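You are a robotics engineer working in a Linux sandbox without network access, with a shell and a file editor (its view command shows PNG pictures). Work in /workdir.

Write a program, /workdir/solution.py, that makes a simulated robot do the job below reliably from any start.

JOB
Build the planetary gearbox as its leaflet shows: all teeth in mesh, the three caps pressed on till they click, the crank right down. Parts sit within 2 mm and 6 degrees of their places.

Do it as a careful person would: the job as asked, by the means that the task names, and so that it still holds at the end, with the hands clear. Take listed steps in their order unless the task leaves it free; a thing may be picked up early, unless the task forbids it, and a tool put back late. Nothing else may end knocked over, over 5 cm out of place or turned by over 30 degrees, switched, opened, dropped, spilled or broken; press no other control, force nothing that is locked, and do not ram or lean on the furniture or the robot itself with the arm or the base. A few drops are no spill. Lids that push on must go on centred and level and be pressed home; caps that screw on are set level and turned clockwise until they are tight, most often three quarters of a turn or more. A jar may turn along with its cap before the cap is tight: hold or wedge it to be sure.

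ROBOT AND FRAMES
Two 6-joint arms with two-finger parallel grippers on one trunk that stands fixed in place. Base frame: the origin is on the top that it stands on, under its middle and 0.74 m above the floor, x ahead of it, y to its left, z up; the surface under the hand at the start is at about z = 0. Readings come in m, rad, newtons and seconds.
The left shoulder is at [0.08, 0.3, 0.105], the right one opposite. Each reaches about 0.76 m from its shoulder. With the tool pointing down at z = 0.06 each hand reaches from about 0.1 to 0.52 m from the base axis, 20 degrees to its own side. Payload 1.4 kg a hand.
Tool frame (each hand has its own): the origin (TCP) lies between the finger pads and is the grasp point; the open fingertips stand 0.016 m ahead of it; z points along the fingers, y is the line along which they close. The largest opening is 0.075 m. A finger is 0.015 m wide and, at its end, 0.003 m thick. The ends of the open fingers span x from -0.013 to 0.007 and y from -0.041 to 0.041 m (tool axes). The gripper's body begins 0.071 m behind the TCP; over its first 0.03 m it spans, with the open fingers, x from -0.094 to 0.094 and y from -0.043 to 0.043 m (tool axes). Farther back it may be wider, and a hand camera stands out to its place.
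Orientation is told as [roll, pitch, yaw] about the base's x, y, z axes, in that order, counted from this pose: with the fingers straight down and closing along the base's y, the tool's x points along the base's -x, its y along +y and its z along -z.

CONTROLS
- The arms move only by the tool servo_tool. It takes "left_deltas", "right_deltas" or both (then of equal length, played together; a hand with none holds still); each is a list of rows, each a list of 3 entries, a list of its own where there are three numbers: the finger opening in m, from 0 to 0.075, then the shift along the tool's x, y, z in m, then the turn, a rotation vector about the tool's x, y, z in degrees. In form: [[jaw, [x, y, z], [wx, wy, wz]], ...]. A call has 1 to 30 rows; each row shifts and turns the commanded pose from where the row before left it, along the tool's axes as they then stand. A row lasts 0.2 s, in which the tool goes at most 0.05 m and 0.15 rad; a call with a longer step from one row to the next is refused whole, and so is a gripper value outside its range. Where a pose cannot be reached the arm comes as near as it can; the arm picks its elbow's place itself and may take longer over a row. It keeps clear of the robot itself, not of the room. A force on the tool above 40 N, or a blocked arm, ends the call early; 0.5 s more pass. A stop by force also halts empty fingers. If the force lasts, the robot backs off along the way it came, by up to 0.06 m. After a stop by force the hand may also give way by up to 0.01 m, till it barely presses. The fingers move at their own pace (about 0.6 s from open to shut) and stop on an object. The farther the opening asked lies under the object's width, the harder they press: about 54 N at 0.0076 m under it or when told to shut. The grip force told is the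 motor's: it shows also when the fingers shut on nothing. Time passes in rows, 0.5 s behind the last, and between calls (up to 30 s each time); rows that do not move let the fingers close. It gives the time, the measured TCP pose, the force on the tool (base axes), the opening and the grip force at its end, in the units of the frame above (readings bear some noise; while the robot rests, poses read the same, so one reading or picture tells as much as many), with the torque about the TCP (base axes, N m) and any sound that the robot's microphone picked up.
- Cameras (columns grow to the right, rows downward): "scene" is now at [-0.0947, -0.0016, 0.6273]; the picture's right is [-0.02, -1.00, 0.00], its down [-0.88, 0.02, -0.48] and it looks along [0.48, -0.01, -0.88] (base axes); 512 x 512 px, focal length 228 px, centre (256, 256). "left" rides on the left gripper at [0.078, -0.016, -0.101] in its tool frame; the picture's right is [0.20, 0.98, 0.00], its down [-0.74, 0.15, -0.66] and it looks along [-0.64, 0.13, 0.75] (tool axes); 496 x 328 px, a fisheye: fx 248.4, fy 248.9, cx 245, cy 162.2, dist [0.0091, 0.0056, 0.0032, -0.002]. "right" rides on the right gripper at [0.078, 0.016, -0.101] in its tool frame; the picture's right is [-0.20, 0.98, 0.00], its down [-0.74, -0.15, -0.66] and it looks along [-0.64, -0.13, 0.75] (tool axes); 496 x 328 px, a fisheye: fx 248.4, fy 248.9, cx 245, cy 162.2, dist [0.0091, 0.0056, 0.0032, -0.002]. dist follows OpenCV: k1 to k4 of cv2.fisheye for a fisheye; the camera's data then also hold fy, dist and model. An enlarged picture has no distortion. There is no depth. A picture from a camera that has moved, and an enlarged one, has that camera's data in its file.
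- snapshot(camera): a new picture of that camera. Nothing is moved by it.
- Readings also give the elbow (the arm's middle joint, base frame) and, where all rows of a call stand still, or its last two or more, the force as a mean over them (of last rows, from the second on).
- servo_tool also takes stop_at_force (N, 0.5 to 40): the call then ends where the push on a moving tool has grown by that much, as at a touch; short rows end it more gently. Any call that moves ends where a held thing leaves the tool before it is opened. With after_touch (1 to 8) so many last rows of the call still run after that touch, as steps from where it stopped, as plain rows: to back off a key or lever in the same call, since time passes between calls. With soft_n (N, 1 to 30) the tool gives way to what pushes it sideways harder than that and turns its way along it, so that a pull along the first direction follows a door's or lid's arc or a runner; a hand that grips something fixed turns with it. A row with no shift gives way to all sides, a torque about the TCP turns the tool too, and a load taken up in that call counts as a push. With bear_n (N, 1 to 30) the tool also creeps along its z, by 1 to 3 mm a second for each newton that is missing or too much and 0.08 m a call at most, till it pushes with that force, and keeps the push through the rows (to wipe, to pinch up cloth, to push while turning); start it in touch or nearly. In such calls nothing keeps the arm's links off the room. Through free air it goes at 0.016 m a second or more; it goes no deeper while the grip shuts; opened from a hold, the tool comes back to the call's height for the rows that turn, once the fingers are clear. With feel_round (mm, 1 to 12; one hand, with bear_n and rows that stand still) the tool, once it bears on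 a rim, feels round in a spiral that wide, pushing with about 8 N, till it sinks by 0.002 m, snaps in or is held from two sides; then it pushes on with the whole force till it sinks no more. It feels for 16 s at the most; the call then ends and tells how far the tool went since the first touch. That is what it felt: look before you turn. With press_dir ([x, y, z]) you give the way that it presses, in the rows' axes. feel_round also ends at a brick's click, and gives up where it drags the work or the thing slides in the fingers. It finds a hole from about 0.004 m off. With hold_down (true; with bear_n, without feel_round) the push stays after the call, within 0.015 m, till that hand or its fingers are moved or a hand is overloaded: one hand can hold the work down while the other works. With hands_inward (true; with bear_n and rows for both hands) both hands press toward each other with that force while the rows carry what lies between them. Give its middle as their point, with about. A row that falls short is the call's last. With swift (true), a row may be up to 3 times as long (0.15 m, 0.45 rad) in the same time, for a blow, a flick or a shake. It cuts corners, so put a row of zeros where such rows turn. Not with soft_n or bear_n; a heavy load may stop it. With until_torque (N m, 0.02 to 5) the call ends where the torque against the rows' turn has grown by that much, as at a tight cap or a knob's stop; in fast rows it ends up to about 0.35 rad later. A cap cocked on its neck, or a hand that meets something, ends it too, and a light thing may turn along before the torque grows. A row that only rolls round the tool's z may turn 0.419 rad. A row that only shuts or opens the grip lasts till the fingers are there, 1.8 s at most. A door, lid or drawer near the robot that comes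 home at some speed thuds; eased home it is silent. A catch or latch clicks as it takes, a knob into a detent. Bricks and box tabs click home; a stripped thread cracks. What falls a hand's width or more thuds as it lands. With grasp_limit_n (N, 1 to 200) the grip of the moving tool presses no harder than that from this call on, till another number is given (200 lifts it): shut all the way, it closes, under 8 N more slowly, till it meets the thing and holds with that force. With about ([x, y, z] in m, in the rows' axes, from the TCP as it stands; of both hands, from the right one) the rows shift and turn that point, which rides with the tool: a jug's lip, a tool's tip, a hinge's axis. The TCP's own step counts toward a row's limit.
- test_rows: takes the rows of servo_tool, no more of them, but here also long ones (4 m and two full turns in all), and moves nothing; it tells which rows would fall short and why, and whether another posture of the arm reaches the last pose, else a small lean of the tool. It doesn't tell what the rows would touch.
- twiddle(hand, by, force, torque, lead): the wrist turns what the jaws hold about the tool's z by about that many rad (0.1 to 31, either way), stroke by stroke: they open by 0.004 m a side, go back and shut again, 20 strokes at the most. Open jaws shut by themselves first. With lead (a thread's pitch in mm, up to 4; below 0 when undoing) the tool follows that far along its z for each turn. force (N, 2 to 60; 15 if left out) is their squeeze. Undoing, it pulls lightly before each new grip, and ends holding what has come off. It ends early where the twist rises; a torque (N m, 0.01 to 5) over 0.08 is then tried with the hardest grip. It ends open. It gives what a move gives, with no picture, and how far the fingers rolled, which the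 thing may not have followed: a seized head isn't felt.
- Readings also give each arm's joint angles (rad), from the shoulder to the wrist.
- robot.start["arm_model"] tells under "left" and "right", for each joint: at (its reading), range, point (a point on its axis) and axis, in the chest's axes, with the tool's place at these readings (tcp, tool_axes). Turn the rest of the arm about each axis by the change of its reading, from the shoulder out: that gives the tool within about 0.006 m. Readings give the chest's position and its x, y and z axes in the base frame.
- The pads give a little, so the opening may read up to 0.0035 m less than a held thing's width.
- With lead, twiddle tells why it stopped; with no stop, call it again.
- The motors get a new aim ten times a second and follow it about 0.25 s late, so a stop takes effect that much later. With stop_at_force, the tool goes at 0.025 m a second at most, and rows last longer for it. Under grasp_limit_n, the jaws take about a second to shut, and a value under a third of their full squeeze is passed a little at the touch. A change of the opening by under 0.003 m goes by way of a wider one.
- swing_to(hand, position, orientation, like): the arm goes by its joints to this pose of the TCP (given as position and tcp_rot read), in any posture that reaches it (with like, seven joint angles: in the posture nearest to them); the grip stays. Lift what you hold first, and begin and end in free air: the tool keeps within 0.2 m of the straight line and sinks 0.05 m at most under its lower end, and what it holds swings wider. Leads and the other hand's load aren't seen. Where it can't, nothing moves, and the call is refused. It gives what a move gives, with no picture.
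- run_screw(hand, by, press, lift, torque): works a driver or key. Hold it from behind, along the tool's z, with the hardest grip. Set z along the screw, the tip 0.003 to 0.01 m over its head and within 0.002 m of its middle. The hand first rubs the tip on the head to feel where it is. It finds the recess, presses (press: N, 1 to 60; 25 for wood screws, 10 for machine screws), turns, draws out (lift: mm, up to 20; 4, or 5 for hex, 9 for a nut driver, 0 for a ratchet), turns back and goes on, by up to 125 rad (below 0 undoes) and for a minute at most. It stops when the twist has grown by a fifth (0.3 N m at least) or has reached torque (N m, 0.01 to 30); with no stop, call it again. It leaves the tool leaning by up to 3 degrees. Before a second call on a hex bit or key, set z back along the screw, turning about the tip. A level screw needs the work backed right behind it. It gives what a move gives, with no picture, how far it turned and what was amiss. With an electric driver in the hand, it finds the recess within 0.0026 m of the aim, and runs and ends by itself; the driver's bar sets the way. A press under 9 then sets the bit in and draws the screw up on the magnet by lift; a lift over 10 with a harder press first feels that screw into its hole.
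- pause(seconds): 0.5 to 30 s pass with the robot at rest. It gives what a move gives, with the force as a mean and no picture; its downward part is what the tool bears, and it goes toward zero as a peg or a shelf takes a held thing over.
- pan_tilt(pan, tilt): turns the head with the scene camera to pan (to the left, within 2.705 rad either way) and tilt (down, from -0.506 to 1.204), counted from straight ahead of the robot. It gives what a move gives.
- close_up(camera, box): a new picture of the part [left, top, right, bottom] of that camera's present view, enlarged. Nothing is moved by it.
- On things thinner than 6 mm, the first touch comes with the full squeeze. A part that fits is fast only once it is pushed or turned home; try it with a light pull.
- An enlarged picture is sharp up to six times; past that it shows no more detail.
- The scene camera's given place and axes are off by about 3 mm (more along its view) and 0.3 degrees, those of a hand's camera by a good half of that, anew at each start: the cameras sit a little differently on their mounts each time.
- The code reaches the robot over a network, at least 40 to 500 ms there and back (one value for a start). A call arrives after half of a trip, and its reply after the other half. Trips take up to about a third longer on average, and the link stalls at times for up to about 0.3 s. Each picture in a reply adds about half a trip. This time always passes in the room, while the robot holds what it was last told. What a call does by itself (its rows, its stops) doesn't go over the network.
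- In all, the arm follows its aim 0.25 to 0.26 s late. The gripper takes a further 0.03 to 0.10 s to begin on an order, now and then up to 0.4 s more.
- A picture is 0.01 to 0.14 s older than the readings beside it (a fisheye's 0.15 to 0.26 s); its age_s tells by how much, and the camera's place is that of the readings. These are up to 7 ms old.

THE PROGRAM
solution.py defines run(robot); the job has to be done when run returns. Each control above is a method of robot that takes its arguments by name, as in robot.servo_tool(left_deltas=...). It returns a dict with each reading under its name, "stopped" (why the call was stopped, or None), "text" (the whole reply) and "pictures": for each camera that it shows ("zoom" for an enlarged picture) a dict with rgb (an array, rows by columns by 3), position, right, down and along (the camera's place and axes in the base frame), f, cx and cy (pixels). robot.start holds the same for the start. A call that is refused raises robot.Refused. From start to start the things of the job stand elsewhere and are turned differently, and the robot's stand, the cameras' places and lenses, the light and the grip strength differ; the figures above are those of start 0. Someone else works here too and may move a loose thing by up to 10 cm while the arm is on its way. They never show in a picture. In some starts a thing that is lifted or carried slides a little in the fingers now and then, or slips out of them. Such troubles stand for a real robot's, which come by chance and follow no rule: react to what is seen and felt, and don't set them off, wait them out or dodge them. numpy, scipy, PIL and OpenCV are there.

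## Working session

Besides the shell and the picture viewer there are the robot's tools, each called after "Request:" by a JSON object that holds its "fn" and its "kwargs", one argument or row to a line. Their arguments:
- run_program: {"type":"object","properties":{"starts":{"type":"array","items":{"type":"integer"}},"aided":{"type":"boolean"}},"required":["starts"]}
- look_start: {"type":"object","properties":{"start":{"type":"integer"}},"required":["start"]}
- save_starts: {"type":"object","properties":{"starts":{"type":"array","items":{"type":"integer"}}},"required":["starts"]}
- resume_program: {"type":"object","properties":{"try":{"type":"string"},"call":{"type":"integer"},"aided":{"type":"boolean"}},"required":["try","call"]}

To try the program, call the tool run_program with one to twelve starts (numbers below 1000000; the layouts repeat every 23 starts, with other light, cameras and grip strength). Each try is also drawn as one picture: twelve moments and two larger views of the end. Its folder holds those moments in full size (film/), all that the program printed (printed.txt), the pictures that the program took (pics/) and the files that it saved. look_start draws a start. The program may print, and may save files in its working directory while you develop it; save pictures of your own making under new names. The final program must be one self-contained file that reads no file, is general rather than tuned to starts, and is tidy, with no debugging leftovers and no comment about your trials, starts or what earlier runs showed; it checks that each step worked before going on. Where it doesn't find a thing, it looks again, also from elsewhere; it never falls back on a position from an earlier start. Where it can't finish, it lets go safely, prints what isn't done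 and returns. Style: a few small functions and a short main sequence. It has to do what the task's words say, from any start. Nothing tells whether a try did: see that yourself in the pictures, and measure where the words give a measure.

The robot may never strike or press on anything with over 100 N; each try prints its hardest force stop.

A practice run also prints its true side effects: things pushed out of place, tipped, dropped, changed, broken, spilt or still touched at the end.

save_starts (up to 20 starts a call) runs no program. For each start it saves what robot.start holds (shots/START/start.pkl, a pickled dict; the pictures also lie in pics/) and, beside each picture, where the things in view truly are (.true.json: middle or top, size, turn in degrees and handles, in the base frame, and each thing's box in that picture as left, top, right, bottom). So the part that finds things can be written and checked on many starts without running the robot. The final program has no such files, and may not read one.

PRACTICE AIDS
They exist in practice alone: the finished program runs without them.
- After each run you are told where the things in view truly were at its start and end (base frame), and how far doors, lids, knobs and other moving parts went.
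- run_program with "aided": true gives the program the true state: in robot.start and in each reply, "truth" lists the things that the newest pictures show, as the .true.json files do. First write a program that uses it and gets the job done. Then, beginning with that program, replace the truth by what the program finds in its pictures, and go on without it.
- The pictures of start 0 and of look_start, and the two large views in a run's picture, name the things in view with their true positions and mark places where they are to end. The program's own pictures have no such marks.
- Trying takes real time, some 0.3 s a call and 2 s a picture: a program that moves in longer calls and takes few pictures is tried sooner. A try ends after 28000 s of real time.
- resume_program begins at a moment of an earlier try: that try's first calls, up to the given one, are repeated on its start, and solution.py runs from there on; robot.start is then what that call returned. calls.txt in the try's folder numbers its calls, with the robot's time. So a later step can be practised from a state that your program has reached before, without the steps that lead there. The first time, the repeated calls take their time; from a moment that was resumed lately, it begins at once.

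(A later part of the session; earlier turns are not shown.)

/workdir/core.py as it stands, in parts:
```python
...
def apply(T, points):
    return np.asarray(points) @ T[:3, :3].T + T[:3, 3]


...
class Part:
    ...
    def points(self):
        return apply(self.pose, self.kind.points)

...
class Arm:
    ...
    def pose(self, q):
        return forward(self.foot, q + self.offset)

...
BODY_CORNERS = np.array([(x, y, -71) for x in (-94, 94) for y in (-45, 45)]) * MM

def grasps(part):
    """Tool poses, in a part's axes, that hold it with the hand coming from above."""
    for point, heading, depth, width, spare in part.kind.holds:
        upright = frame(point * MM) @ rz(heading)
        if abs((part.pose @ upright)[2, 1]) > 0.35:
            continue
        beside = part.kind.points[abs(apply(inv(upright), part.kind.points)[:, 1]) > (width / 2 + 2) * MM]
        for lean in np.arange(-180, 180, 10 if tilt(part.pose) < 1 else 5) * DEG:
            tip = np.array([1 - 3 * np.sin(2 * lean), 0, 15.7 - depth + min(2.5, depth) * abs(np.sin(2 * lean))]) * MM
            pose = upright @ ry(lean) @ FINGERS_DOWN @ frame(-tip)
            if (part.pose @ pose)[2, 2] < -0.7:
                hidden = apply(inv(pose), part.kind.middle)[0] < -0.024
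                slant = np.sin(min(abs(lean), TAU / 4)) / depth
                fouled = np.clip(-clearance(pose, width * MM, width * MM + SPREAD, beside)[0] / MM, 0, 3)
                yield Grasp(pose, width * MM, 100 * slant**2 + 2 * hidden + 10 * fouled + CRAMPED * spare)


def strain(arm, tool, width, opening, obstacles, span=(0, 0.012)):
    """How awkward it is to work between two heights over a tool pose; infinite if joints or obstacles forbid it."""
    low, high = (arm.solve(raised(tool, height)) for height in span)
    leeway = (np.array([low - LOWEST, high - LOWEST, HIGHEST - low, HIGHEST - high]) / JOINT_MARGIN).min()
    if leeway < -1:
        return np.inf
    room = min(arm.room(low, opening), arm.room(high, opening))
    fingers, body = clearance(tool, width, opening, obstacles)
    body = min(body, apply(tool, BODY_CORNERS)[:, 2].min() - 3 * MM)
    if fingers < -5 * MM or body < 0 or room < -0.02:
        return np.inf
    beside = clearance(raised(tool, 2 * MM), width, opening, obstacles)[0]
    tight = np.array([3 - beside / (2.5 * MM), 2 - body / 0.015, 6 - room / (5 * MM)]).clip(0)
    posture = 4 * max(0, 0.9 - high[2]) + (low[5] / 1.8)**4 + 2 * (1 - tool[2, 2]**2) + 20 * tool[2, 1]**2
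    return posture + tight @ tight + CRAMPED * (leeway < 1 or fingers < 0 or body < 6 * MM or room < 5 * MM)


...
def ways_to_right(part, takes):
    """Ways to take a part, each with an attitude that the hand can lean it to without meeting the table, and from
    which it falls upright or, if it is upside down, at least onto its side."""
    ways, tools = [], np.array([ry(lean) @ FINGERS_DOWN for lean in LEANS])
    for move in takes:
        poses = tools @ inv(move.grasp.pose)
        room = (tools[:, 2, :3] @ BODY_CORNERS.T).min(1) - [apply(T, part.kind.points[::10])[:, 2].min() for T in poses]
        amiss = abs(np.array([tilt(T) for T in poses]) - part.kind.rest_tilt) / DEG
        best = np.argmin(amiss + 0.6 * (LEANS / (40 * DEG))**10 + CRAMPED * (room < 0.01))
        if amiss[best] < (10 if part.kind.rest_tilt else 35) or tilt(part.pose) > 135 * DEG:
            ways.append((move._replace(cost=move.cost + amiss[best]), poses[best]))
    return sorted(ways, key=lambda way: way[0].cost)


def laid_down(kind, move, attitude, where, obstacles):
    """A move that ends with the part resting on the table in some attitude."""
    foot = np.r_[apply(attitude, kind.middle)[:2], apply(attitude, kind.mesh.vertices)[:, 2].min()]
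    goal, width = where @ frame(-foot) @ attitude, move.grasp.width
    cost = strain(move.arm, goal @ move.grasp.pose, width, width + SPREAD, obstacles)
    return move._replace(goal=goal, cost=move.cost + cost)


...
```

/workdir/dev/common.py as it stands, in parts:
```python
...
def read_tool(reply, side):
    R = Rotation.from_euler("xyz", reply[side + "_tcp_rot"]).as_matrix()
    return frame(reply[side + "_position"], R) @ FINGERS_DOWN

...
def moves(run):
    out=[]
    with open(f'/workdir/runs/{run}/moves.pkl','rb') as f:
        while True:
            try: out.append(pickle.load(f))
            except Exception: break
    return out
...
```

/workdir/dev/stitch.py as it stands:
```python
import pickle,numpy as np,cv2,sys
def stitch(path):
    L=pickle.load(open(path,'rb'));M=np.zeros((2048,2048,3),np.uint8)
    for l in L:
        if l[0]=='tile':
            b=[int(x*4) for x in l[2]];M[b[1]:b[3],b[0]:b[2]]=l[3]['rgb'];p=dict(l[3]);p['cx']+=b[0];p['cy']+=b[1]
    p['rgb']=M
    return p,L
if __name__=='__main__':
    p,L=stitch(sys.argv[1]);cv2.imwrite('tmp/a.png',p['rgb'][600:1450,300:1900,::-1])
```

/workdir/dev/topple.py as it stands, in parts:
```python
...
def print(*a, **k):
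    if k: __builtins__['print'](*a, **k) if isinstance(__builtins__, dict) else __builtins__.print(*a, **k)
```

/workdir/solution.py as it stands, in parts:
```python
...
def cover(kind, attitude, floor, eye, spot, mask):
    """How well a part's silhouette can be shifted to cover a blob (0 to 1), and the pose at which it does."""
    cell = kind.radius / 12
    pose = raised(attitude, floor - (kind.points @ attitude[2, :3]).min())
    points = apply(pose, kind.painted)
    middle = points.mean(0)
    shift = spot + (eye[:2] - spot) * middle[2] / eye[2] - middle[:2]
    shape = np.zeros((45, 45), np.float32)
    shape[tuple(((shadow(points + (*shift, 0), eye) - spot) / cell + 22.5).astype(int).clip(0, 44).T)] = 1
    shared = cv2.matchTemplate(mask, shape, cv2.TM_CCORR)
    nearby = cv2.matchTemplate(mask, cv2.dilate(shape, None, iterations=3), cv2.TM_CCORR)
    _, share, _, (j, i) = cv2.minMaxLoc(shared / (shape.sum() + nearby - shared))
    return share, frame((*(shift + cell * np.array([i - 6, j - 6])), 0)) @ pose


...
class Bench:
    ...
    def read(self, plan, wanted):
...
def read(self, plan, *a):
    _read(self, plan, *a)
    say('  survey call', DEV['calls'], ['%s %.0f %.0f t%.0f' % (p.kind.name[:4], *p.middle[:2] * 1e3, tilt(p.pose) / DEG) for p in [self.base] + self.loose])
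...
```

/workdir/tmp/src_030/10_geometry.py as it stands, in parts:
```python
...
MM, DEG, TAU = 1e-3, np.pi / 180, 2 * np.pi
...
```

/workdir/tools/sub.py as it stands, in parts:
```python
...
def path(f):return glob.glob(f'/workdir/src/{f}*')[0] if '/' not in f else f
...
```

View /workdir/tmp/a.png

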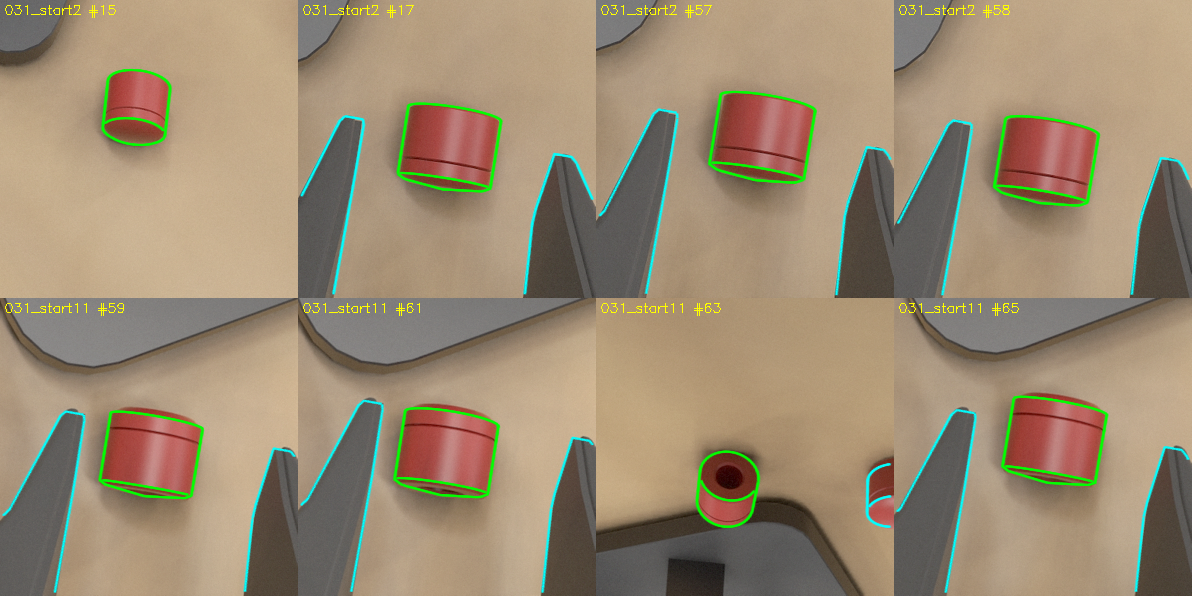

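```bash
cd /workdir && export OMP_NUM_THREADS=1 OPENBLAS_NUM_THREADS=1; cat dev/common.py | head -70; sed -n 148,154p runs/031_start2/calls.txt | cut -c1-250; grep -n -A12 "def cap_mesh" src/20_meshes.py; cat dev/log.py
```

```text
import sys;sys.path[:0]=['/workdir','/workdir/dev']
from core import *
import pickle,json,time,glob
from stitch import stitch
from vis import save
np.set_printoptions(precision=2,suppress=True,linewidth=200)
NAMES={'gearbox base':'base','red-sealed bearing':'bearing','ring gear':'ring','planet gear':'planet','sun gear':'sun','three-armed carrier':'carrier','post cap':'cap','crank':'crank'}
def truth(start):
    out=[]
    for t in json.load(open(f'/workdir/shots/{start%23}/pics/000_scene.true.json'))['things']:
        if t['name'] in NAMES:
            k=NAMES[t['name']];T=frame([*t['centre'][:2],max(0,t['foot_top_z'][0])])@rz(t['yaw']*DEG)
            if k=='crank':T=T@frame((-.022,0,0))
            if k=='carrier':T=T@frame((0,-.013,0))
            out.append((k,T,t['tilt']))
    return out
def overlay(view,items,scale=1.5,others=(),gamma=1):
    im=cv2.resize((255*(view.rgb/255)**gamma).astype(np.uint8),None,fx=scale,fy=scale,interpolation=cv2.INTER_CUBIC)
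    for k,(m,T) in enumerate(items):
        P,n,_=m.outline(T,view,[x for j,x in enumerate(items) if j!=k]+list(others))
        for u in (view.project(T,P)+0.5)*scale-0.5:
            cv2.circle(im,tuple(int(x) for x in np.round(u*16)),9,[(0,255,0),(0,255,255),(255,0,255)][k%3],-1,cv2.LINE_AA,4)
    return im
def read_tool(reply, side):
    R = Rotation.from_euler("xyz", reply[side + "_tcp_rot"]).as_matrix()
    return frame(reply[side + "_position"], R) @ FINGERS_DOWN

KINDS={k.name:k for k in (BASE,BEARING,RING,PLANET,SUN,CARRIER,CAP,CRANK)}
def looks(run):
    out=[]
    with open(f'/workdir/runs/{run}/looks.pkl','rb') as f:
        while True:
            try: out.append(pickle.load(f))
            except Exception: break
    return {l['n']:l for l in out}
def views_of(l):
    return [View(dict(rgb=cv2.imdecode(p,1),f=f,cx=c[0]+.5,cy=c[1]+.5),T,cast) for p,f,c,T,cast in l['views']]
def screens_of(l):
    return [(finger_mesh(l['gap']),l['tool'])]+[(KINDS[n].mesh,T) for n,T in l['others'] if norm(T[:3,3]-l['guess'][:3,3])<.2]
def pic(path):
    d=json.load(open(path.replace('.png','.json')));d['rgb']=cv2.imread(path)[...,::-1].copy()
    return d
def moves(run):
    out=[]
    with open(f'/workdir/runs/{run}/moves.pkl','rb') as f:
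        while True:
            try: out.append(pickle.load(f))
            except Exception: break
    return out
def ints(v):return ' '.join('%4d'%round(x) for x in v)
def panoramas(run):
    """stitched scene views of a run, in order"""
    out=[];last=-9
    for f in sorted(glob.glob(f'/workdir/runs/{run}/pics/*_zoom.json'),key=lambda f:int(f.split('/')[-1].split('_')[0])):
        d=json.load(open(f));n=int(f.split('/')[-1].split('_')[0])
        if d['position'][2]<0.55:continue
        if not out or any((t['cx'],t['cy'])==(d['cx'],d['cy']) for t in out[-1]):out.append([])
        last=n;out[-1].append(pic(f.replace('.json','.png')))
    V=[]
    for tiles in out:
        rgb=np.zeros((2048,2048,3),np.uint8)
        for t in tiles:
            i,j=(int(round((1024-t[k])/512))*512 for k in('cx','cy'));rgb[j:j+512,i:i+512]=t['rgb'];w=dict(t,rgb=rgb,cx=t['cx']+i,cy=t['cy']+j)
        V.append(View(w,camera_pose(w),colour_cast(rgb)))
    return V
class Fake:
    def __init__(s,start):s.start=pickle.load(open(f'/workdir/shots/{start%23}/start.pkl','rb'))
    def test_rows(s,**k):return dict(text='')
def checkpoint(run,call=None):
    import core
148 248.8 s close_up
149 250.1 s servo_tool
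150 251.3 s servo_tool
151 252.5 s servo_tool
152 253.6 s servo_tool
153 254.8 s servo_tool
154 256.6 s servo_tool
137:def cap_mesh():
138-    return Mesh([lathe([(0, 8.7), (3.85, 8.7), (3.85, 0), (8, 0), (8, 11.58), (7, 12.13), (0, 13)])])
139-
140-
141-def crank_mesh():
142-    shape = np.vstack([arc(9, -85.2, 85.2, 17, (48, 0)), arc(13, 85.2, 274.8, 25)])
143-    return Mesh([solid((shape, 0), (shape, 9.4)), lathe([(8, 9.4), (7.5, 9.4), (7.5, 0)], 6),
144-                 lathe([(6.65, 9.4), (7.94, 30.1), (6.56, 32.3), (0, 32.3)], 32, (48, 0))])
145-
146-
147-# Sections of a finger in the tool's axes (mm): z, front, back, inner face, outer face in front and at the back.
148-FINGER = np.array([[-71, 6.5, -80, 4, 25, 15], [-43.3, 6.5, -55.7, 2.66, 21.24, 12], [-9.7, 6.6, -26.4, 0.6, 7.23, 6.5],
149-                   [13.7, 6.6, -5.5, -0.14, 3.29, 2.8], [15.2, 6.6, -3.75, 0.05, 2.65, 2.4],
import pickle, time, traceback, sys, types
np.set_printoptions(precision=1, suppress=True, linewidth=200, floatmode='fixed')
DEV = dict(n=0, calls=0, step='', log=open('looks.pkl', 'wb'), txt=open('dev.txt', 'w'), moves=open('moves.pkl', 'wb'))
ALL = {k.name: k for k in (BASE, BEARING, RING, PLANET, SUN, CARRIER, CAP, CRANK)}
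def say(*a):
    print(*a, file=DEV['txt'], flush=True)
def fmt(v): return ' '.join('%.1f' % x for x in v)
def note(tag, miss, arm):
    r = arm.reply
    say('  ', tag, '#%d' % DEV['n'], '[%s | %s]' % (fmt(miss[:3] * 1e3), fmt(miss[3:] / DEG)), 'F', fmt(r[arm.side + '_wrist_force']), 'g%.1f' % (arm.gap * 1e3), 's %.2f %.2f' % (DEV.get('spart', 0), DEV.get('sbase', 0)))
def pack(views): return [(cv2.imencode('.png', v.rgb.astype(np.uint8))[1], v.f, v.centre, v.pose, v.cast) for v in views]
_track = Bench.track
def track(self, arm, part, view, within, also=(), **k):
    if len(view.rgb) > 600: return _track(self, arm, part, view, within, also)
    views = [view]
    DEV['n'] += 1; guess = part.pose; pose = None; DEV['score'] = 0
    try:
        pose = _track(self, arm, part, view, within, also, **k)
        return pose
    finally:
        DEV['sbase' if part.kind is BASE else 'spart'] = DEV['score']
        pickle.dump(dict(n=DEV['n'], step=DEV['step'], kind=part.kind.name, guess=guess, pose=pose, score=DEV['score'], gap=arm.gap, tool=arm.tool, q=arm.q, side=arm.side,
            views=pack(views), call=DEV['calls'], within=within,
            others=[(o.kind.name, o.pose) for o in [*also, *self.assembly()] if o is not part]), DEV['log']); DEV['log'].flush()
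Bench.track = track
_follow = Bench.follow_base
def follow_base(self, arm, view, within, also=()):
    if len(view.rgb) > 600: return _follow(self, arm, view, within, also)
    DEV['n'] += 1; guess = self.base.pose; pose = None; DEV['bscore'] = 0
    others = [(o.kind.name, o.pose) for o in [*also, *self.fitted]]
    try:
        _follow(self, arm, view, within, also); pose = self.base.pose
    finally:
        DEV['sbase'] = DEV['bscore']
        if within > 0.01: say('   base #%d' % DEV['n'], fmt(between(guess, self.base.pose) * np.repeat([1e3, 1 / DEG], 3)), 's%.2f' % DEV['bscore'])
        pickle.dump(dict(n=DEV['n'], step=DEV['step'], kind='base', guess=guess, pose=pose, score=DEV['bscore'], gap=arm.gap, tool=arm.tool, q=arm.q, side=arm.side,
            views=pack([view]), call=DEV['calls'], within=within, others=others), DEV['log']); DEV['log'].flush()
Bench.follow_base = follow_base
_find = find
def find(kind, plan, others=(), floor=0.0):
    r = _find(kind, plan, others, floor)
    if len(plan.view.rgb) < 600:
        DEV['n'] += 1
        say('   find #%d' % DEV['n'], kind.name, ['%s t%.0f s%.2f' % (fmt(f.pose[:3, 3] * 1e3), tilt(f.pose) / DEG, f.score) for f in r])
        pickle.dump(dict(n=DEV['n'], step=DEV['step'], kind='find ' + kind.name, views=pack([plan.view]), floor=floor, found=[f.pose for f in r], call=DEV['calls']), DEV['log'])
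    return r
_read = Bench.read
def read(self, plan, *a):
    _read(self, plan, *a)
    say('  survey call', DEV['calls'], ['%s %.0f %.0f t%.0f' % (p.kind.name[:4], *p.middle[:2] * 1e3, tilt(p.pose) / DEG) for p in [self.base] + self.loose])
Bench.read = read
_fit = fit
def fit(*a, **k):
    r = _fit(*a, **k); DEV['score'] = max(DEV.get('score', 0), r.score)
    if a[0] is BASE.mesh: DEV['bscore'] = max(DEV.get('bscore', 0), r.score)
    return r
_note = Arm.note
def armnote(self, reply):
    _note(self, reply)
    pickle.dump((DEV['calls'], DEV['step'], self.side, getattr(self, 'aim', self.q), self.q, self.bias, {k: v for k, v in reply.items() if k not in ('pictures', 'truth', 'arm_model')}), DEV['moves']); DEV['moves'].flush()
    extra = {k: v for k, v in reply.items() if not k.startswith(('left', 'right', 'chest', 'head', 'text', 'time', 'truth', 'pictures', 'arm_model')) and v}
    if extra: say('   call %d t%.0f' % (DEV['calls'], reply['time']), extra)
Arm.note = armnote
_take = take
def take(bench, arm, part, grasp):
    say('  take', arm.side, fmt(part.pose[:3, 3] * 1e3), 'tilt %.0f lean %.0f' % (tilt(part.pose) / DEG, 180 - tilt(grasp.pose) / DEG), 'off', fmt(arm.offset / DEG), 'foot', fmt((arm.foot - arm.plate) * 1e3))
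    return _take(bench, arm, part, grasp)
class Counting:
    def __init__(self, robot): self._r = robot
    def __getattr__(self, name):
        a = getattr(self._r, name)
        if name in ('start', 'Refused'): return a
        def call(**k):
            DEV['calls'] += 1
            return a(**k)
        return call
CLASSES = {c.__name__: c for c in (Bench, Arm, Part, Hold)}
class Saver(pickle.Pickler):
    def persistent_id(self, o):
        if isinstance(o, Kind): return 'k' + o.name
        if isinstance(o, Counting): return 'r'
        if isinstance(o, type) and o.__name__ in CLASSES: return 'c' + o.__name__
def load(path, robot):
    u = pickle.Unpickler(open(path, 'rb'))
    u.persistent_load = lambda s: robot if s == 'r' else (ALL if s[0] == 'k' else CLASSES)[s[1:]]
    return u.load()
_attempt = attempt
def attempt(bench, step, *a):
    DEV['step'] = STEPS.index(step)
    say(DEV['step'], step.kind.name, 'call', DEV['calls'], 't%.0f cpu%.0f' % (max(x.reply['time'] for x in bench.arms), time.process_time()))
    with open('ckpt_%d.pkl' % DEV['calls'], 'wb') as f: Saver(f).dump(bench)
    try:
        return _attempt(bench, step, *a)
    except Trouble as e:
        say('TROUBLE', e, '#%d call %d' % (DEV['n'], DEV['calls']), '<'.join(f.name for f in traceback.extract_tb(e.__traceback__)[:1:-1]))
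        raise
_survey = Bench.survey
def survey(self, wanted):
    try: return _survey(self, wanted)
    except Trouble as e:
        say('TROUBLE', e, '#0 call %d' % DEV['calls'], '<'.join(f.name for f in traceback.extract_tb(e.__traceback__)[:0:-1]))
        raise
Bench.survey = survey
```

```bash
cd /workdir && export OMP_NUM_THREADS=1 OPENBLAS_NUM_THREADS=1; cat > dev/t45.py <<'E'
from common import *
for run,a,b in [('031_start2',146,153),('031_start11',468,475),('031_start9',191,198),('031_start10',276,283),('031_start2',318,326)]:
    print(run)
    for c,step,side,aim,q,bias,r in moves(run):
        if a<=c<=b:
            T=read_tool(r,side)
            print(c,side,'pos',T[:3,3]*1e3,'F',np.array(r[side+'_wrist_force']),'T',np.array(r[side+'_torque']),'aim-q',(aim-q)*1e3,'body z %.0f'%(apply(T,BODY_CORNERS)[:,2].min()*1e3),'q',q)
E
cd dev && python3 t45.py | cut -c1-230
```

```text
031_start2
146 left pos [ 278.1 -152.6   56.4] F [-1.   0.9  0.8] T [-0.03 -0.06 -0.02] aim-q [ -1.29  -6.13  -1.46  -1.67 -11.98   6.34] body z 51 q [-0.84  0.83  1.2   1.03 -0.68  1.71]
147 left pos [ 278.1 -152.6   56.5] F [-1.1  0.6 -0.6] T [ 0.   -0.03 -0.03] aim-q [ -1.29  -6.13  -1.46  -1.67 -11.98   6.34] body z 52 q [-0.84  0.83  1.2   1.03 -0.68  1.71]
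149 left pos [ 277.  -151.8   41.4] F [ 2.3 -0.7  5.5] T [ 0.5  -0.31  0.02] aim-q [  0.43  29.48   2.06 -10.26  -7.07  -0.45] body z 33 q [-0.84  0.83  1.27  0.94 -0.71  1.72]
150 left pos [ 275.  -152.6   41.3] F [-2.4  1.5  3.5] T [ 0.29 -0.19  0.12] aim-q [ -2.03  33.48 -13.05 -16.79   5.93 -12.88] body z 33 q [-0.84  0.83  1.27  0.94 -0.7   1.71]
151 left pos [ 278.8 -153.1   41.1] F [-2.8  1.7  2.2] T [ 0.25 -0.13  0.07] aim-q [  0.43  28.48  -7.63 -14.79   5.83 -10.88] body z 33 q [-0.84  0.83  1.26  0.94 -0.7   1.71]
152 left pos [ 277.1 -154.4   41. ] F [0.3 0.6 5.4] T [ 0.57 -0.38  0.  ] aim-q [-4.03 29.48 10.32 -9.79 -1.36 -5.27] body z 32 q [-0.84  0.83  1.26  0.93 -0.7   1.72]
153 left pos [ 277.4 -154.    41. ] F [ 1.5 -1.1  6.1] T [ 0.52 -0.31  0.03] aim-q [ -0.57  29.48  13.75  -2.14   4.64 -12.88] body z 32 q [-0.84  0.83  1.26  0.93 -0.7   1.71]
031_start11
468 left pos [ 343.6 -105.9   42.9] F [-0.3 -1.5  0.8] T [ 0.17 -0.1   0.01] aim-q [ 7.21  2.31  6.13 -5.62 -3.2  -6.68] body z 25 q [-0.66  0.98  1.01  1.24 -0.77  1.55]
469 left pos [ 343.7 -105.9   42.9] F [-0.1  0.2  0.6] T [ 0.14 -0.07 -0.01] aim-q [ 7.21  2.31  6.13 -5.62 -3.2  -6.68] body z 25 q [-0.66  0.98  1.01  1.24 -0.77  1.55]
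471 left pos [ 344.3 -107.2   42.9] F [ 2.5 -0.4 11.2] T [ 1.14 -0.61  0.  ] aim-q [  1.05  46.46  27.06 -44.61  18.63 -14.08] body z 24 q [-0.66  0.98  1.03  1.21 -0.78  1.56]
472 left pos [ 343.3 -107.6   42.9] F [ 1.8  0.8 10.9] T [ 1.16 -0.62  0.07] aim-q [ -0.95  53.46  27.35 -46.82  26.98 -16.42] body z 24 q [-0.66  0.97  1.04  1.2  -0.78  1.56]
473 left pos [ 344.3 -106.7   42.8] F [ 1.1 -0.4 11.7] T [ 1.16 -0.56  0.08] aim-q [ -0.95  57.46  26.03 -48.44  28.98 -18.42] body z 24 q [-0.66  0.97  1.04  1.2  -0.78  1.56]
474 left pos [ 342.9 -107.6   42.9] F [ 1.1  1.1 10.4] T [ 0.97 -0.52  0.06] aim-q [ -2.77  57.46  26.03 -48.44  28.98 -18.42] body z 24 q [-0.66  0.97  1.04  1.2  -0.78  1.56]
475 left pos [ 344.  -107.    43.1] F [-0.6  1.3 10.9] T [ 1.14 -0.57  0.09] aim-q [  1.05  57.46  24.03 -48.44  28.98 -16.42] body z 24 q [-0.66  0.97  1.04  1.2  -0.78  1.56]
031_start9
191 right pos [ 365.2 -590.4   57.9] F [0.7 0.3 1. ] T [0.03 0.   0.02] aim-q [  5.42  15.72   5.2   -1.77 -10.48 -12.22] body z 48 q [-0.45  0.93  1.04  1.49 -0.65  0.99]
192 right pos [ 365.1 -590.4   57.8] F [-0.1 -0.4  0. ] T [ 0.04  0.05 -0.03] aim-q [  5.42  15.72   5.2   -1.77 -10.48 -12.22] body z 48 q [-0.45  0.93  1.04  1.49 -0.65  0.99]
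194 right pos [ 368.1 -590.4   44.3] F [-2.9  0.9  3.3] T [ 0.03 -0.08 -0.01] aim-q [  2.9   35.13  -2.07 -25.35  20.38  -4.41] body z 32 q [-0.44  0.97  1.02  1.49 -0.67  0.99]
195 right pos [ 366.3 -592.1   44. ] F [0.9 1.  5.2] T [ 0.   -0.11  0.  ] aim-q [ -0.1   40.46  12.55 -25.35  31.85   4.37] body z 31 q [-0.45  0.97  1.02  1.49 -0.67  0.99]
196 right pos [ 367.2 -591.6   43.9] F [-0.4  1.1  5.2] T [ 0.02 -0.11 -0.01] aim-q [  2.9   37.46  17.55 -27.35  38.85   6.7 ] body z 30 q [-0.44  0.98  1.02  1.49 -0.68  0.99]
197 right pos [ 366.5 -592.1   43.7] F [3.5 1.4 7.7] T [-0.04 -0.13  0.  ] aim-q [ -5.1   38.46   7.55 -20.35  48.85   7.37] body z 29 q [-0.44  0.98  1.03  1.48 -0.69  0.99]
198 right pos [ 366.7 -592.2   43.7] F [0.  0.7 5.3] T [-0.05 -0.11  0.02] aim-q [ -8.03  38.46  -6.11 -20.35  56.03   5.37] body z 29 q [-0.44  0.98  1.03  1.48 -0.69  0.99]
031_start10
276 right pos [479.7 -91.2  54.9] F [ 0.2 -0.3  0. ] T [0.04 0.01 0.  ] aim-q [  7.66   2.17  -3.31   4.9  -10.66  -2.27] body z 68 q [ 0.63  0.37  1.85  0.47 -0.24  2.04]
277 right pos [479.7 -91.2  55. ] F [ 0.  -1.   0.2] T [ 0.03 -0.03 -0.01] aim-q [  7.66   2.17  -2.31   4.9  -10.66  -2.27] body z 68 q [ 0.63  0.37  1.85  0.47 -0.24  2.04]
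279 right pos [483.2 -90.3  29.5] F [-1.  -0.8  3.8] T [0.04 0.06 0.07] aim-q [ 7.55 24.86 14.02 -0.63  6.08 -6.27] body z 39 q [ 0.63  0.41  1.92  0.34 -0.26  2.03]
280 right pos [483.6 -90.5  29.1] F [-2.4 -1.5  5.4] T [0.08 0.09 0.08] aim-q [ 7.39 30.21 18.34 14.2  20.84 -8.27] body z 38 q [ 0.63  0.42  1.92  0.33 -0.25  2.03]
281 right pos [483.2 -89.8  28.9] F [-0.8 -0.6  7.1] T [0.08 0.11 0.08] aim-q [ 5.55 30.21 16.34 19.7  23.84 -6.27] body z 38 q [ 0.63  0.42  1.92  0.33 -0.25  2.03]
282 right pos [484.2 -91.3  29. ] F [-1.5 -0.9  5.9] T [0.08 0.07 0.01] aim-q [ 2.57 30.21 14.34 22.7  23.84  0.73] body z 38 q [ 0.63  0.42  1.92  0.33 -0.25  2.03]
283 right pos [483.8 -89.9  29.1] F [-2.4 -2.1  5.1] T [0.06 0.06 0.06] aim-q [ 4.55 30.21  5.79 22.7  23.84 -3.27] body z 38 q [ 0.63  0.42  1.92  0.33 -0.25  2.03]
031_start2
318 right pos [ 405.1 -361.6   19.8] F [-2.7  2.2 11.9] T [-1.02  0.84 -0.4 ] aim-q [ -0.84  25.55  27.56 -31.33 -12.35   3.06] body z 33 q [-0.5   0.18  2.26  0.47  0.45 -1.89]
319 right pos [ 405.2 -361.6   19.7] F [-1.6  2.3 12.1] T [-0.97  0.78 -0.41] aim-q [ -0.84  25.55  27.56 -29.33 -12.35   3.06] body z 33 q [-0.5   0.18  2.26  0.46  0.45 -1.89]
320 right pos [ 405.2 -361.6   19.8] F [-1.2  1.9 10.9] T [-0.92  0.84 -0.41] aim-q [ -0.84  27.55  27.56 -29.33 -12.35   3.06] body z 33 q [-0.5   0.18  2.26  0.46  0.45 -1.89]
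322 right pos [ 405.8 -362.1   23.8] F [-3.2  2.1 11.9] T [-0.97  0.81 -0.52] aim-q [ -0.46  37.11  33.69 -44.25  -9.24  11.83] body z 33 q [-0.51  0.18  2.26  0.46  0.49 -1.89]
323 right pos [ 405.8 -360.7   23.6] F [-3.1  1.  12.6] T [-0.99  0.85 -0.49] aim-q [  1.83  39.11  30.69 -46.98 -23.46  14.83] body z 32 q [-0.51  0.18  2.27  0.45  0.49 -1.89]
324 right pos [ 405.5 -362.1   23.6] F [-2.8  2.8 14. ] T [-1.21  1.02 -0.6 ] aim-q [ -2.16  41.11  26.69 -41.98 -26.29  14.83] body z 32 q [-0.51  0.18  2.27  0.45  0.49 -1.89]
325 right pos [ 405.4 -362.2   23.6] F [-3.3  2.3 14.3] T [-1.19  1.   -0.57] aim-q [  2.83  41.11  25.69 -37.98 -26.29  12.83] body z 32 q [-0.51  0.18  2.27  0.44  0.49 -1.88]
326 right pos [ 405.9 -360.4   23.4] F [-4.7  2.9 14.6] T [-1.27  1.   -0.63] aim-q [  1.83  41.11  25.69 -37.98 -26.29  12.83] body z 32 q [-0.51  0.18  2.27  0.44  0.49 -1.88]
```

```bash
cd /workdir && export OMP_NUM_THREADS=1 OPENBLAS_NUM_THREADS=1; cp -r src tmp/src_031 && python3 - <<'E'
import sys; sys.path.insert(0,'tools'); from sub import *
sub('70','''def grasps(part):
    """Tool poses, in a part's axes, that hold it with the hand coming from above."""
''','''def lowest(pose, points):
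    return (points @ pose[2, :3]).min() + pose[2, 3]


def grasps(part):
    """Tool poses, in a part's axes, that hold it with the hand coming from above and clear of what it lies on."""
    floor = lowest(part.pose, part.kind.points)
''')
sub('70','''            if (part.pose @ pose)[2, 2] < -0.7:
''','''            if (part.pose @ pose)[2, 2] < -0.7 and lowest(part.pose @ pose, BODY_CORNERS) > floor + 0.016:
''')
sub('70','body = min(body, apply(tool, BODY_CORNERS)[:, 2].min() - 3 * MM)','body = min(body, lowest(tool, BODY_CORNERS) - 3 * MM)')
sub('70','''        room = (tools[:, 2, :3] @ BODY_CORNERS.T).min(1) - [apply(T, part.kind.points[::10])[:, 2].min() for T in poses]
''','''        room = np.array([lowest(T, BODY_CORNERS) - lowest(pose, part.kind.points) for T, pose in zip(tools, poses)])
''')
sub('70','apply(attitude, kind.mesh.vertices)[:, 2].min()]','lowest(attitude, kind.mesh.vertices)]')
E
cat src/10_geometry.py; cat dev/t43.py; cat tools/build.sh
```

```text
"""Builds the planetary gearbox of the leaflet, steering each part home by the hand cameras."""
from collections import namedtuple
from contextlib import suppress
from functools import lru_cache

import cv2
import numpy as np
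from numpy.linalg import inv, norm, solve
from scipy.spatial import KDTree
from scipy.spatial.transform import Rotation

MM, DEG, TAU = 1e-3, np.pi / 180, 2 * np.pi
UP = np.array([0.0, 0.0, 1.0])


class Trouble(Exception):
    """A step did not go as planned."""


# ---------------------------------------------------------------- poses (4 x 4 matrices)

def frame(p=(0, 0, 0), R=np.eye(3)):
    T = np.eye(4)
    T[:3, :3], T[:3, 3] = R, p
    return T


def turn(vector):
    return frame(R=cv2.Rodrigues(np.array(vector, float))[0])


def rx(a):
    return turn((a, 0, 0))


def ry(a):
    return turn((0, a, 0))


def rz(a):
    return turn((0, 0, a))


def raised(T, height):
    return frame(height * UP) @ T


def apply(T, points):
    return np.asarray(points) @ T[:3, :3].T + T[:3, 3]


def twist(T):
    return np.r_[T[:3, 3], Rotation.from_matrix(T[:3, :3]).as_rotvec()]


def untwist(v):
    return frame(v[:3]) @ turn(v[3:])


def between(A, B):
    """Shift and turn from A to B, in the outer axes."""
    return np.r_[B[:3, 3] - A[:3, 3], twist(B @ inv(A))[3:]]


def moved(T, step):
    return frame(T[:3, 3] + step[:3], (turn(step[3:]) @ T)[:3, :3])


def tilt(T):
    return np.arccos(np.clip(T[2, 2], -1, 1))


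def yaw(T):
    return np.arctan2(T[1, 0] - T[0, 1], T[0, 0] + T[1, 1])


def wrap(a, period=TAU):
    return (a + period / 2) % period - period / 2


def unit(v):
    return v / (norm(v, axis=-1, keepdims=True) + 1e-18)
from common import *
from multiprocessing import Pool
cv2.setNumThreads(1)
ATT={'crank side':(CRANK,10,ry(4.8*DEG)@rx(92*DEG)),'crank side2':(CRANK,10,ry(4.8*DEG)@rx(-92*DEG)),'crank back':(CRANK,10,rx(np.pi)@ry(23*DEG)),
 'cap side':(CAP,7,rx(np.pi/2)),'cap back':(CAP,7,rx(np.pi)),'planet edge':(PLANET,2,rx(np.pi/2)),'bearing edge':(BEARING,0,rx(np.pi/2)),'sun side':(SUN,5,rx(108*DEG))}
def job(run):
    b=checkpoint(run);b.hold=None;b.tried=[];rng=np.random.default_rng(int(run.split('t')[-1]));out=[];full=b.fitted
    for name,(kind,k,R) in ATT.items():
        if sys.argv[1:] and not name.startswith(tuple(sys.argv[1:])):continue
        b.fitted=full[:k]
        for n in range(2):
            while True:
                p=b.base.middle[:2]+rng.uniform(-.2,.2,2)
                if .14<p[0]<.46 and norm(p-b.base.middle[:2])>.13 and b.vacant[tuple(((p-TABLE_CORNER)/MM).astype(int))]>.05:break
            part=Part(kind,frame((*p,0))@rz(rng.random()*TAU)@R@frame(-kind.middle));part.pose=raised(part.pose,-part.points[:,2].min());b.loose=[part]
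            t=time.time()
            try:
                m=best_move(b,part,STEPS[k],1);s='%.0f>t%.0f'%(m.cost,tilt(m.goal)/DEG)
            except Trouble as e:s='NONE(%d,%d,%s)'%(*p*1e3,run[-3:])
            out.append((name,s))
    return out
R=sum(Pool(2).map(job,['030_start%d'%k for k in (116,117,120,121,126,138,147,123)]),[])
for k in ATT:print(k,*[s for n,s in R if n==k])
#!/bin/bash
cd /workdir
python3 - "$@" <<'PY'
import glob,sys,re
core='\n\n'.join(open(f).read().strip('\n')+'\n' for f in sorted(glob.glob('src/*.py')))
plain=re.sub(r'(?m)^ *note\(.*\n','',core)
open('core.py','w').write(plain)
open('solution.py','w').write('\n\n'.join([core]+[open(f).read() for f in sys.argv[1:]]) if sys.argv[1:] else plain)
compile(open('solution.py').read(),'solution.py','exec')
PY
```

```bash
cd /workdir && export OMP_NUM_THREADS=1 OPENBLAS_NUM_THREADS=1; python3 - <<'E'
import sys,re; sys.path.insert(0,'tools'); from sub import *
sub('70','''def lowest(pose, points):
    return (points @ pose[2, :3]).min() + pose[2, 3]


''','')
s=open('src/70_plan.py').read().replace('lowest(','bottom(');open('src/70_plan.py','w').write(s)
sub('10','''def twist(T):''','''def bottom(T, points):
    return (points @ T[2, :3]).min() + T[2, 3]


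def twist(T):''')
sub('35','floor - (kind.points @ attitude[2, :3]).min())','floor - bottom(attitude, kind.points))')
E
tools/build.sh && awk 'length>120{print FILENAME": "FNR}' solution.py; cd dev && time python3 t43.py
```

```text
crank side 120>t12 134>t27 120>t12 120>t12 134>t27 124>t17 120>t12 120>t12 120>t12 120>t12 132>t22 141>t32 120>t12 120>t12 134>t27 105>t92
crank side2 120>t12 124>t17 105>t92 132>t22 120>t12 132>t22 105>t92 137>t27 129>t22 120>t12 141>t32 120>t12 274>t32 120>t12 120>t12 125>t12
crank back 92>t78 108>t93 93>t78 128>t115 93>t78 92>t78 92>t78 104>t88 113>t98 101>t88 92>t78 92>t78 92>t78 92>t78 128>t115 96>t83
cap side 17>t0 38>t28 42>t33 17>t0 9>t0 38>t28 9>t0 17>t0 39>t28 35>t23 11>t0 10>t0 17>t0 37>t18 30>t18 36>t23
cap back 115>t105 115>t105 115>t105 115>t105 115>t105 115>t105 115>t105 115>t105 115>t105 115>t105 115>t105 115>t105 115>t105 115>t105 115>t105 115>t105
planet edge 14>t0 12>t0 17>t0 10>t0 15>t0 14>t0 42>t29 29>t16 14>t0 26>t11 13>t0 10>t0 13>t0 32>t21 49>t34 10>t0
bearing edge 36>t13 36>t13 38>t13 36>t13 36>t13 36>t13 60>t28 58>t28 36>t13 36>t13 36>t13 45>t18 36>t13 36>t13 36>t13 36>t13
sun side 36>t35 13>t30 12>t30 7>t28 7>t29 7>t28 7>t28 13>t30 7>t28 5>t108 7>t28 7>t28 7>t28 17>t35 7>t28 12>t30
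real	2m0.063s
user	3m49.344s
sys	0m3.100s
```

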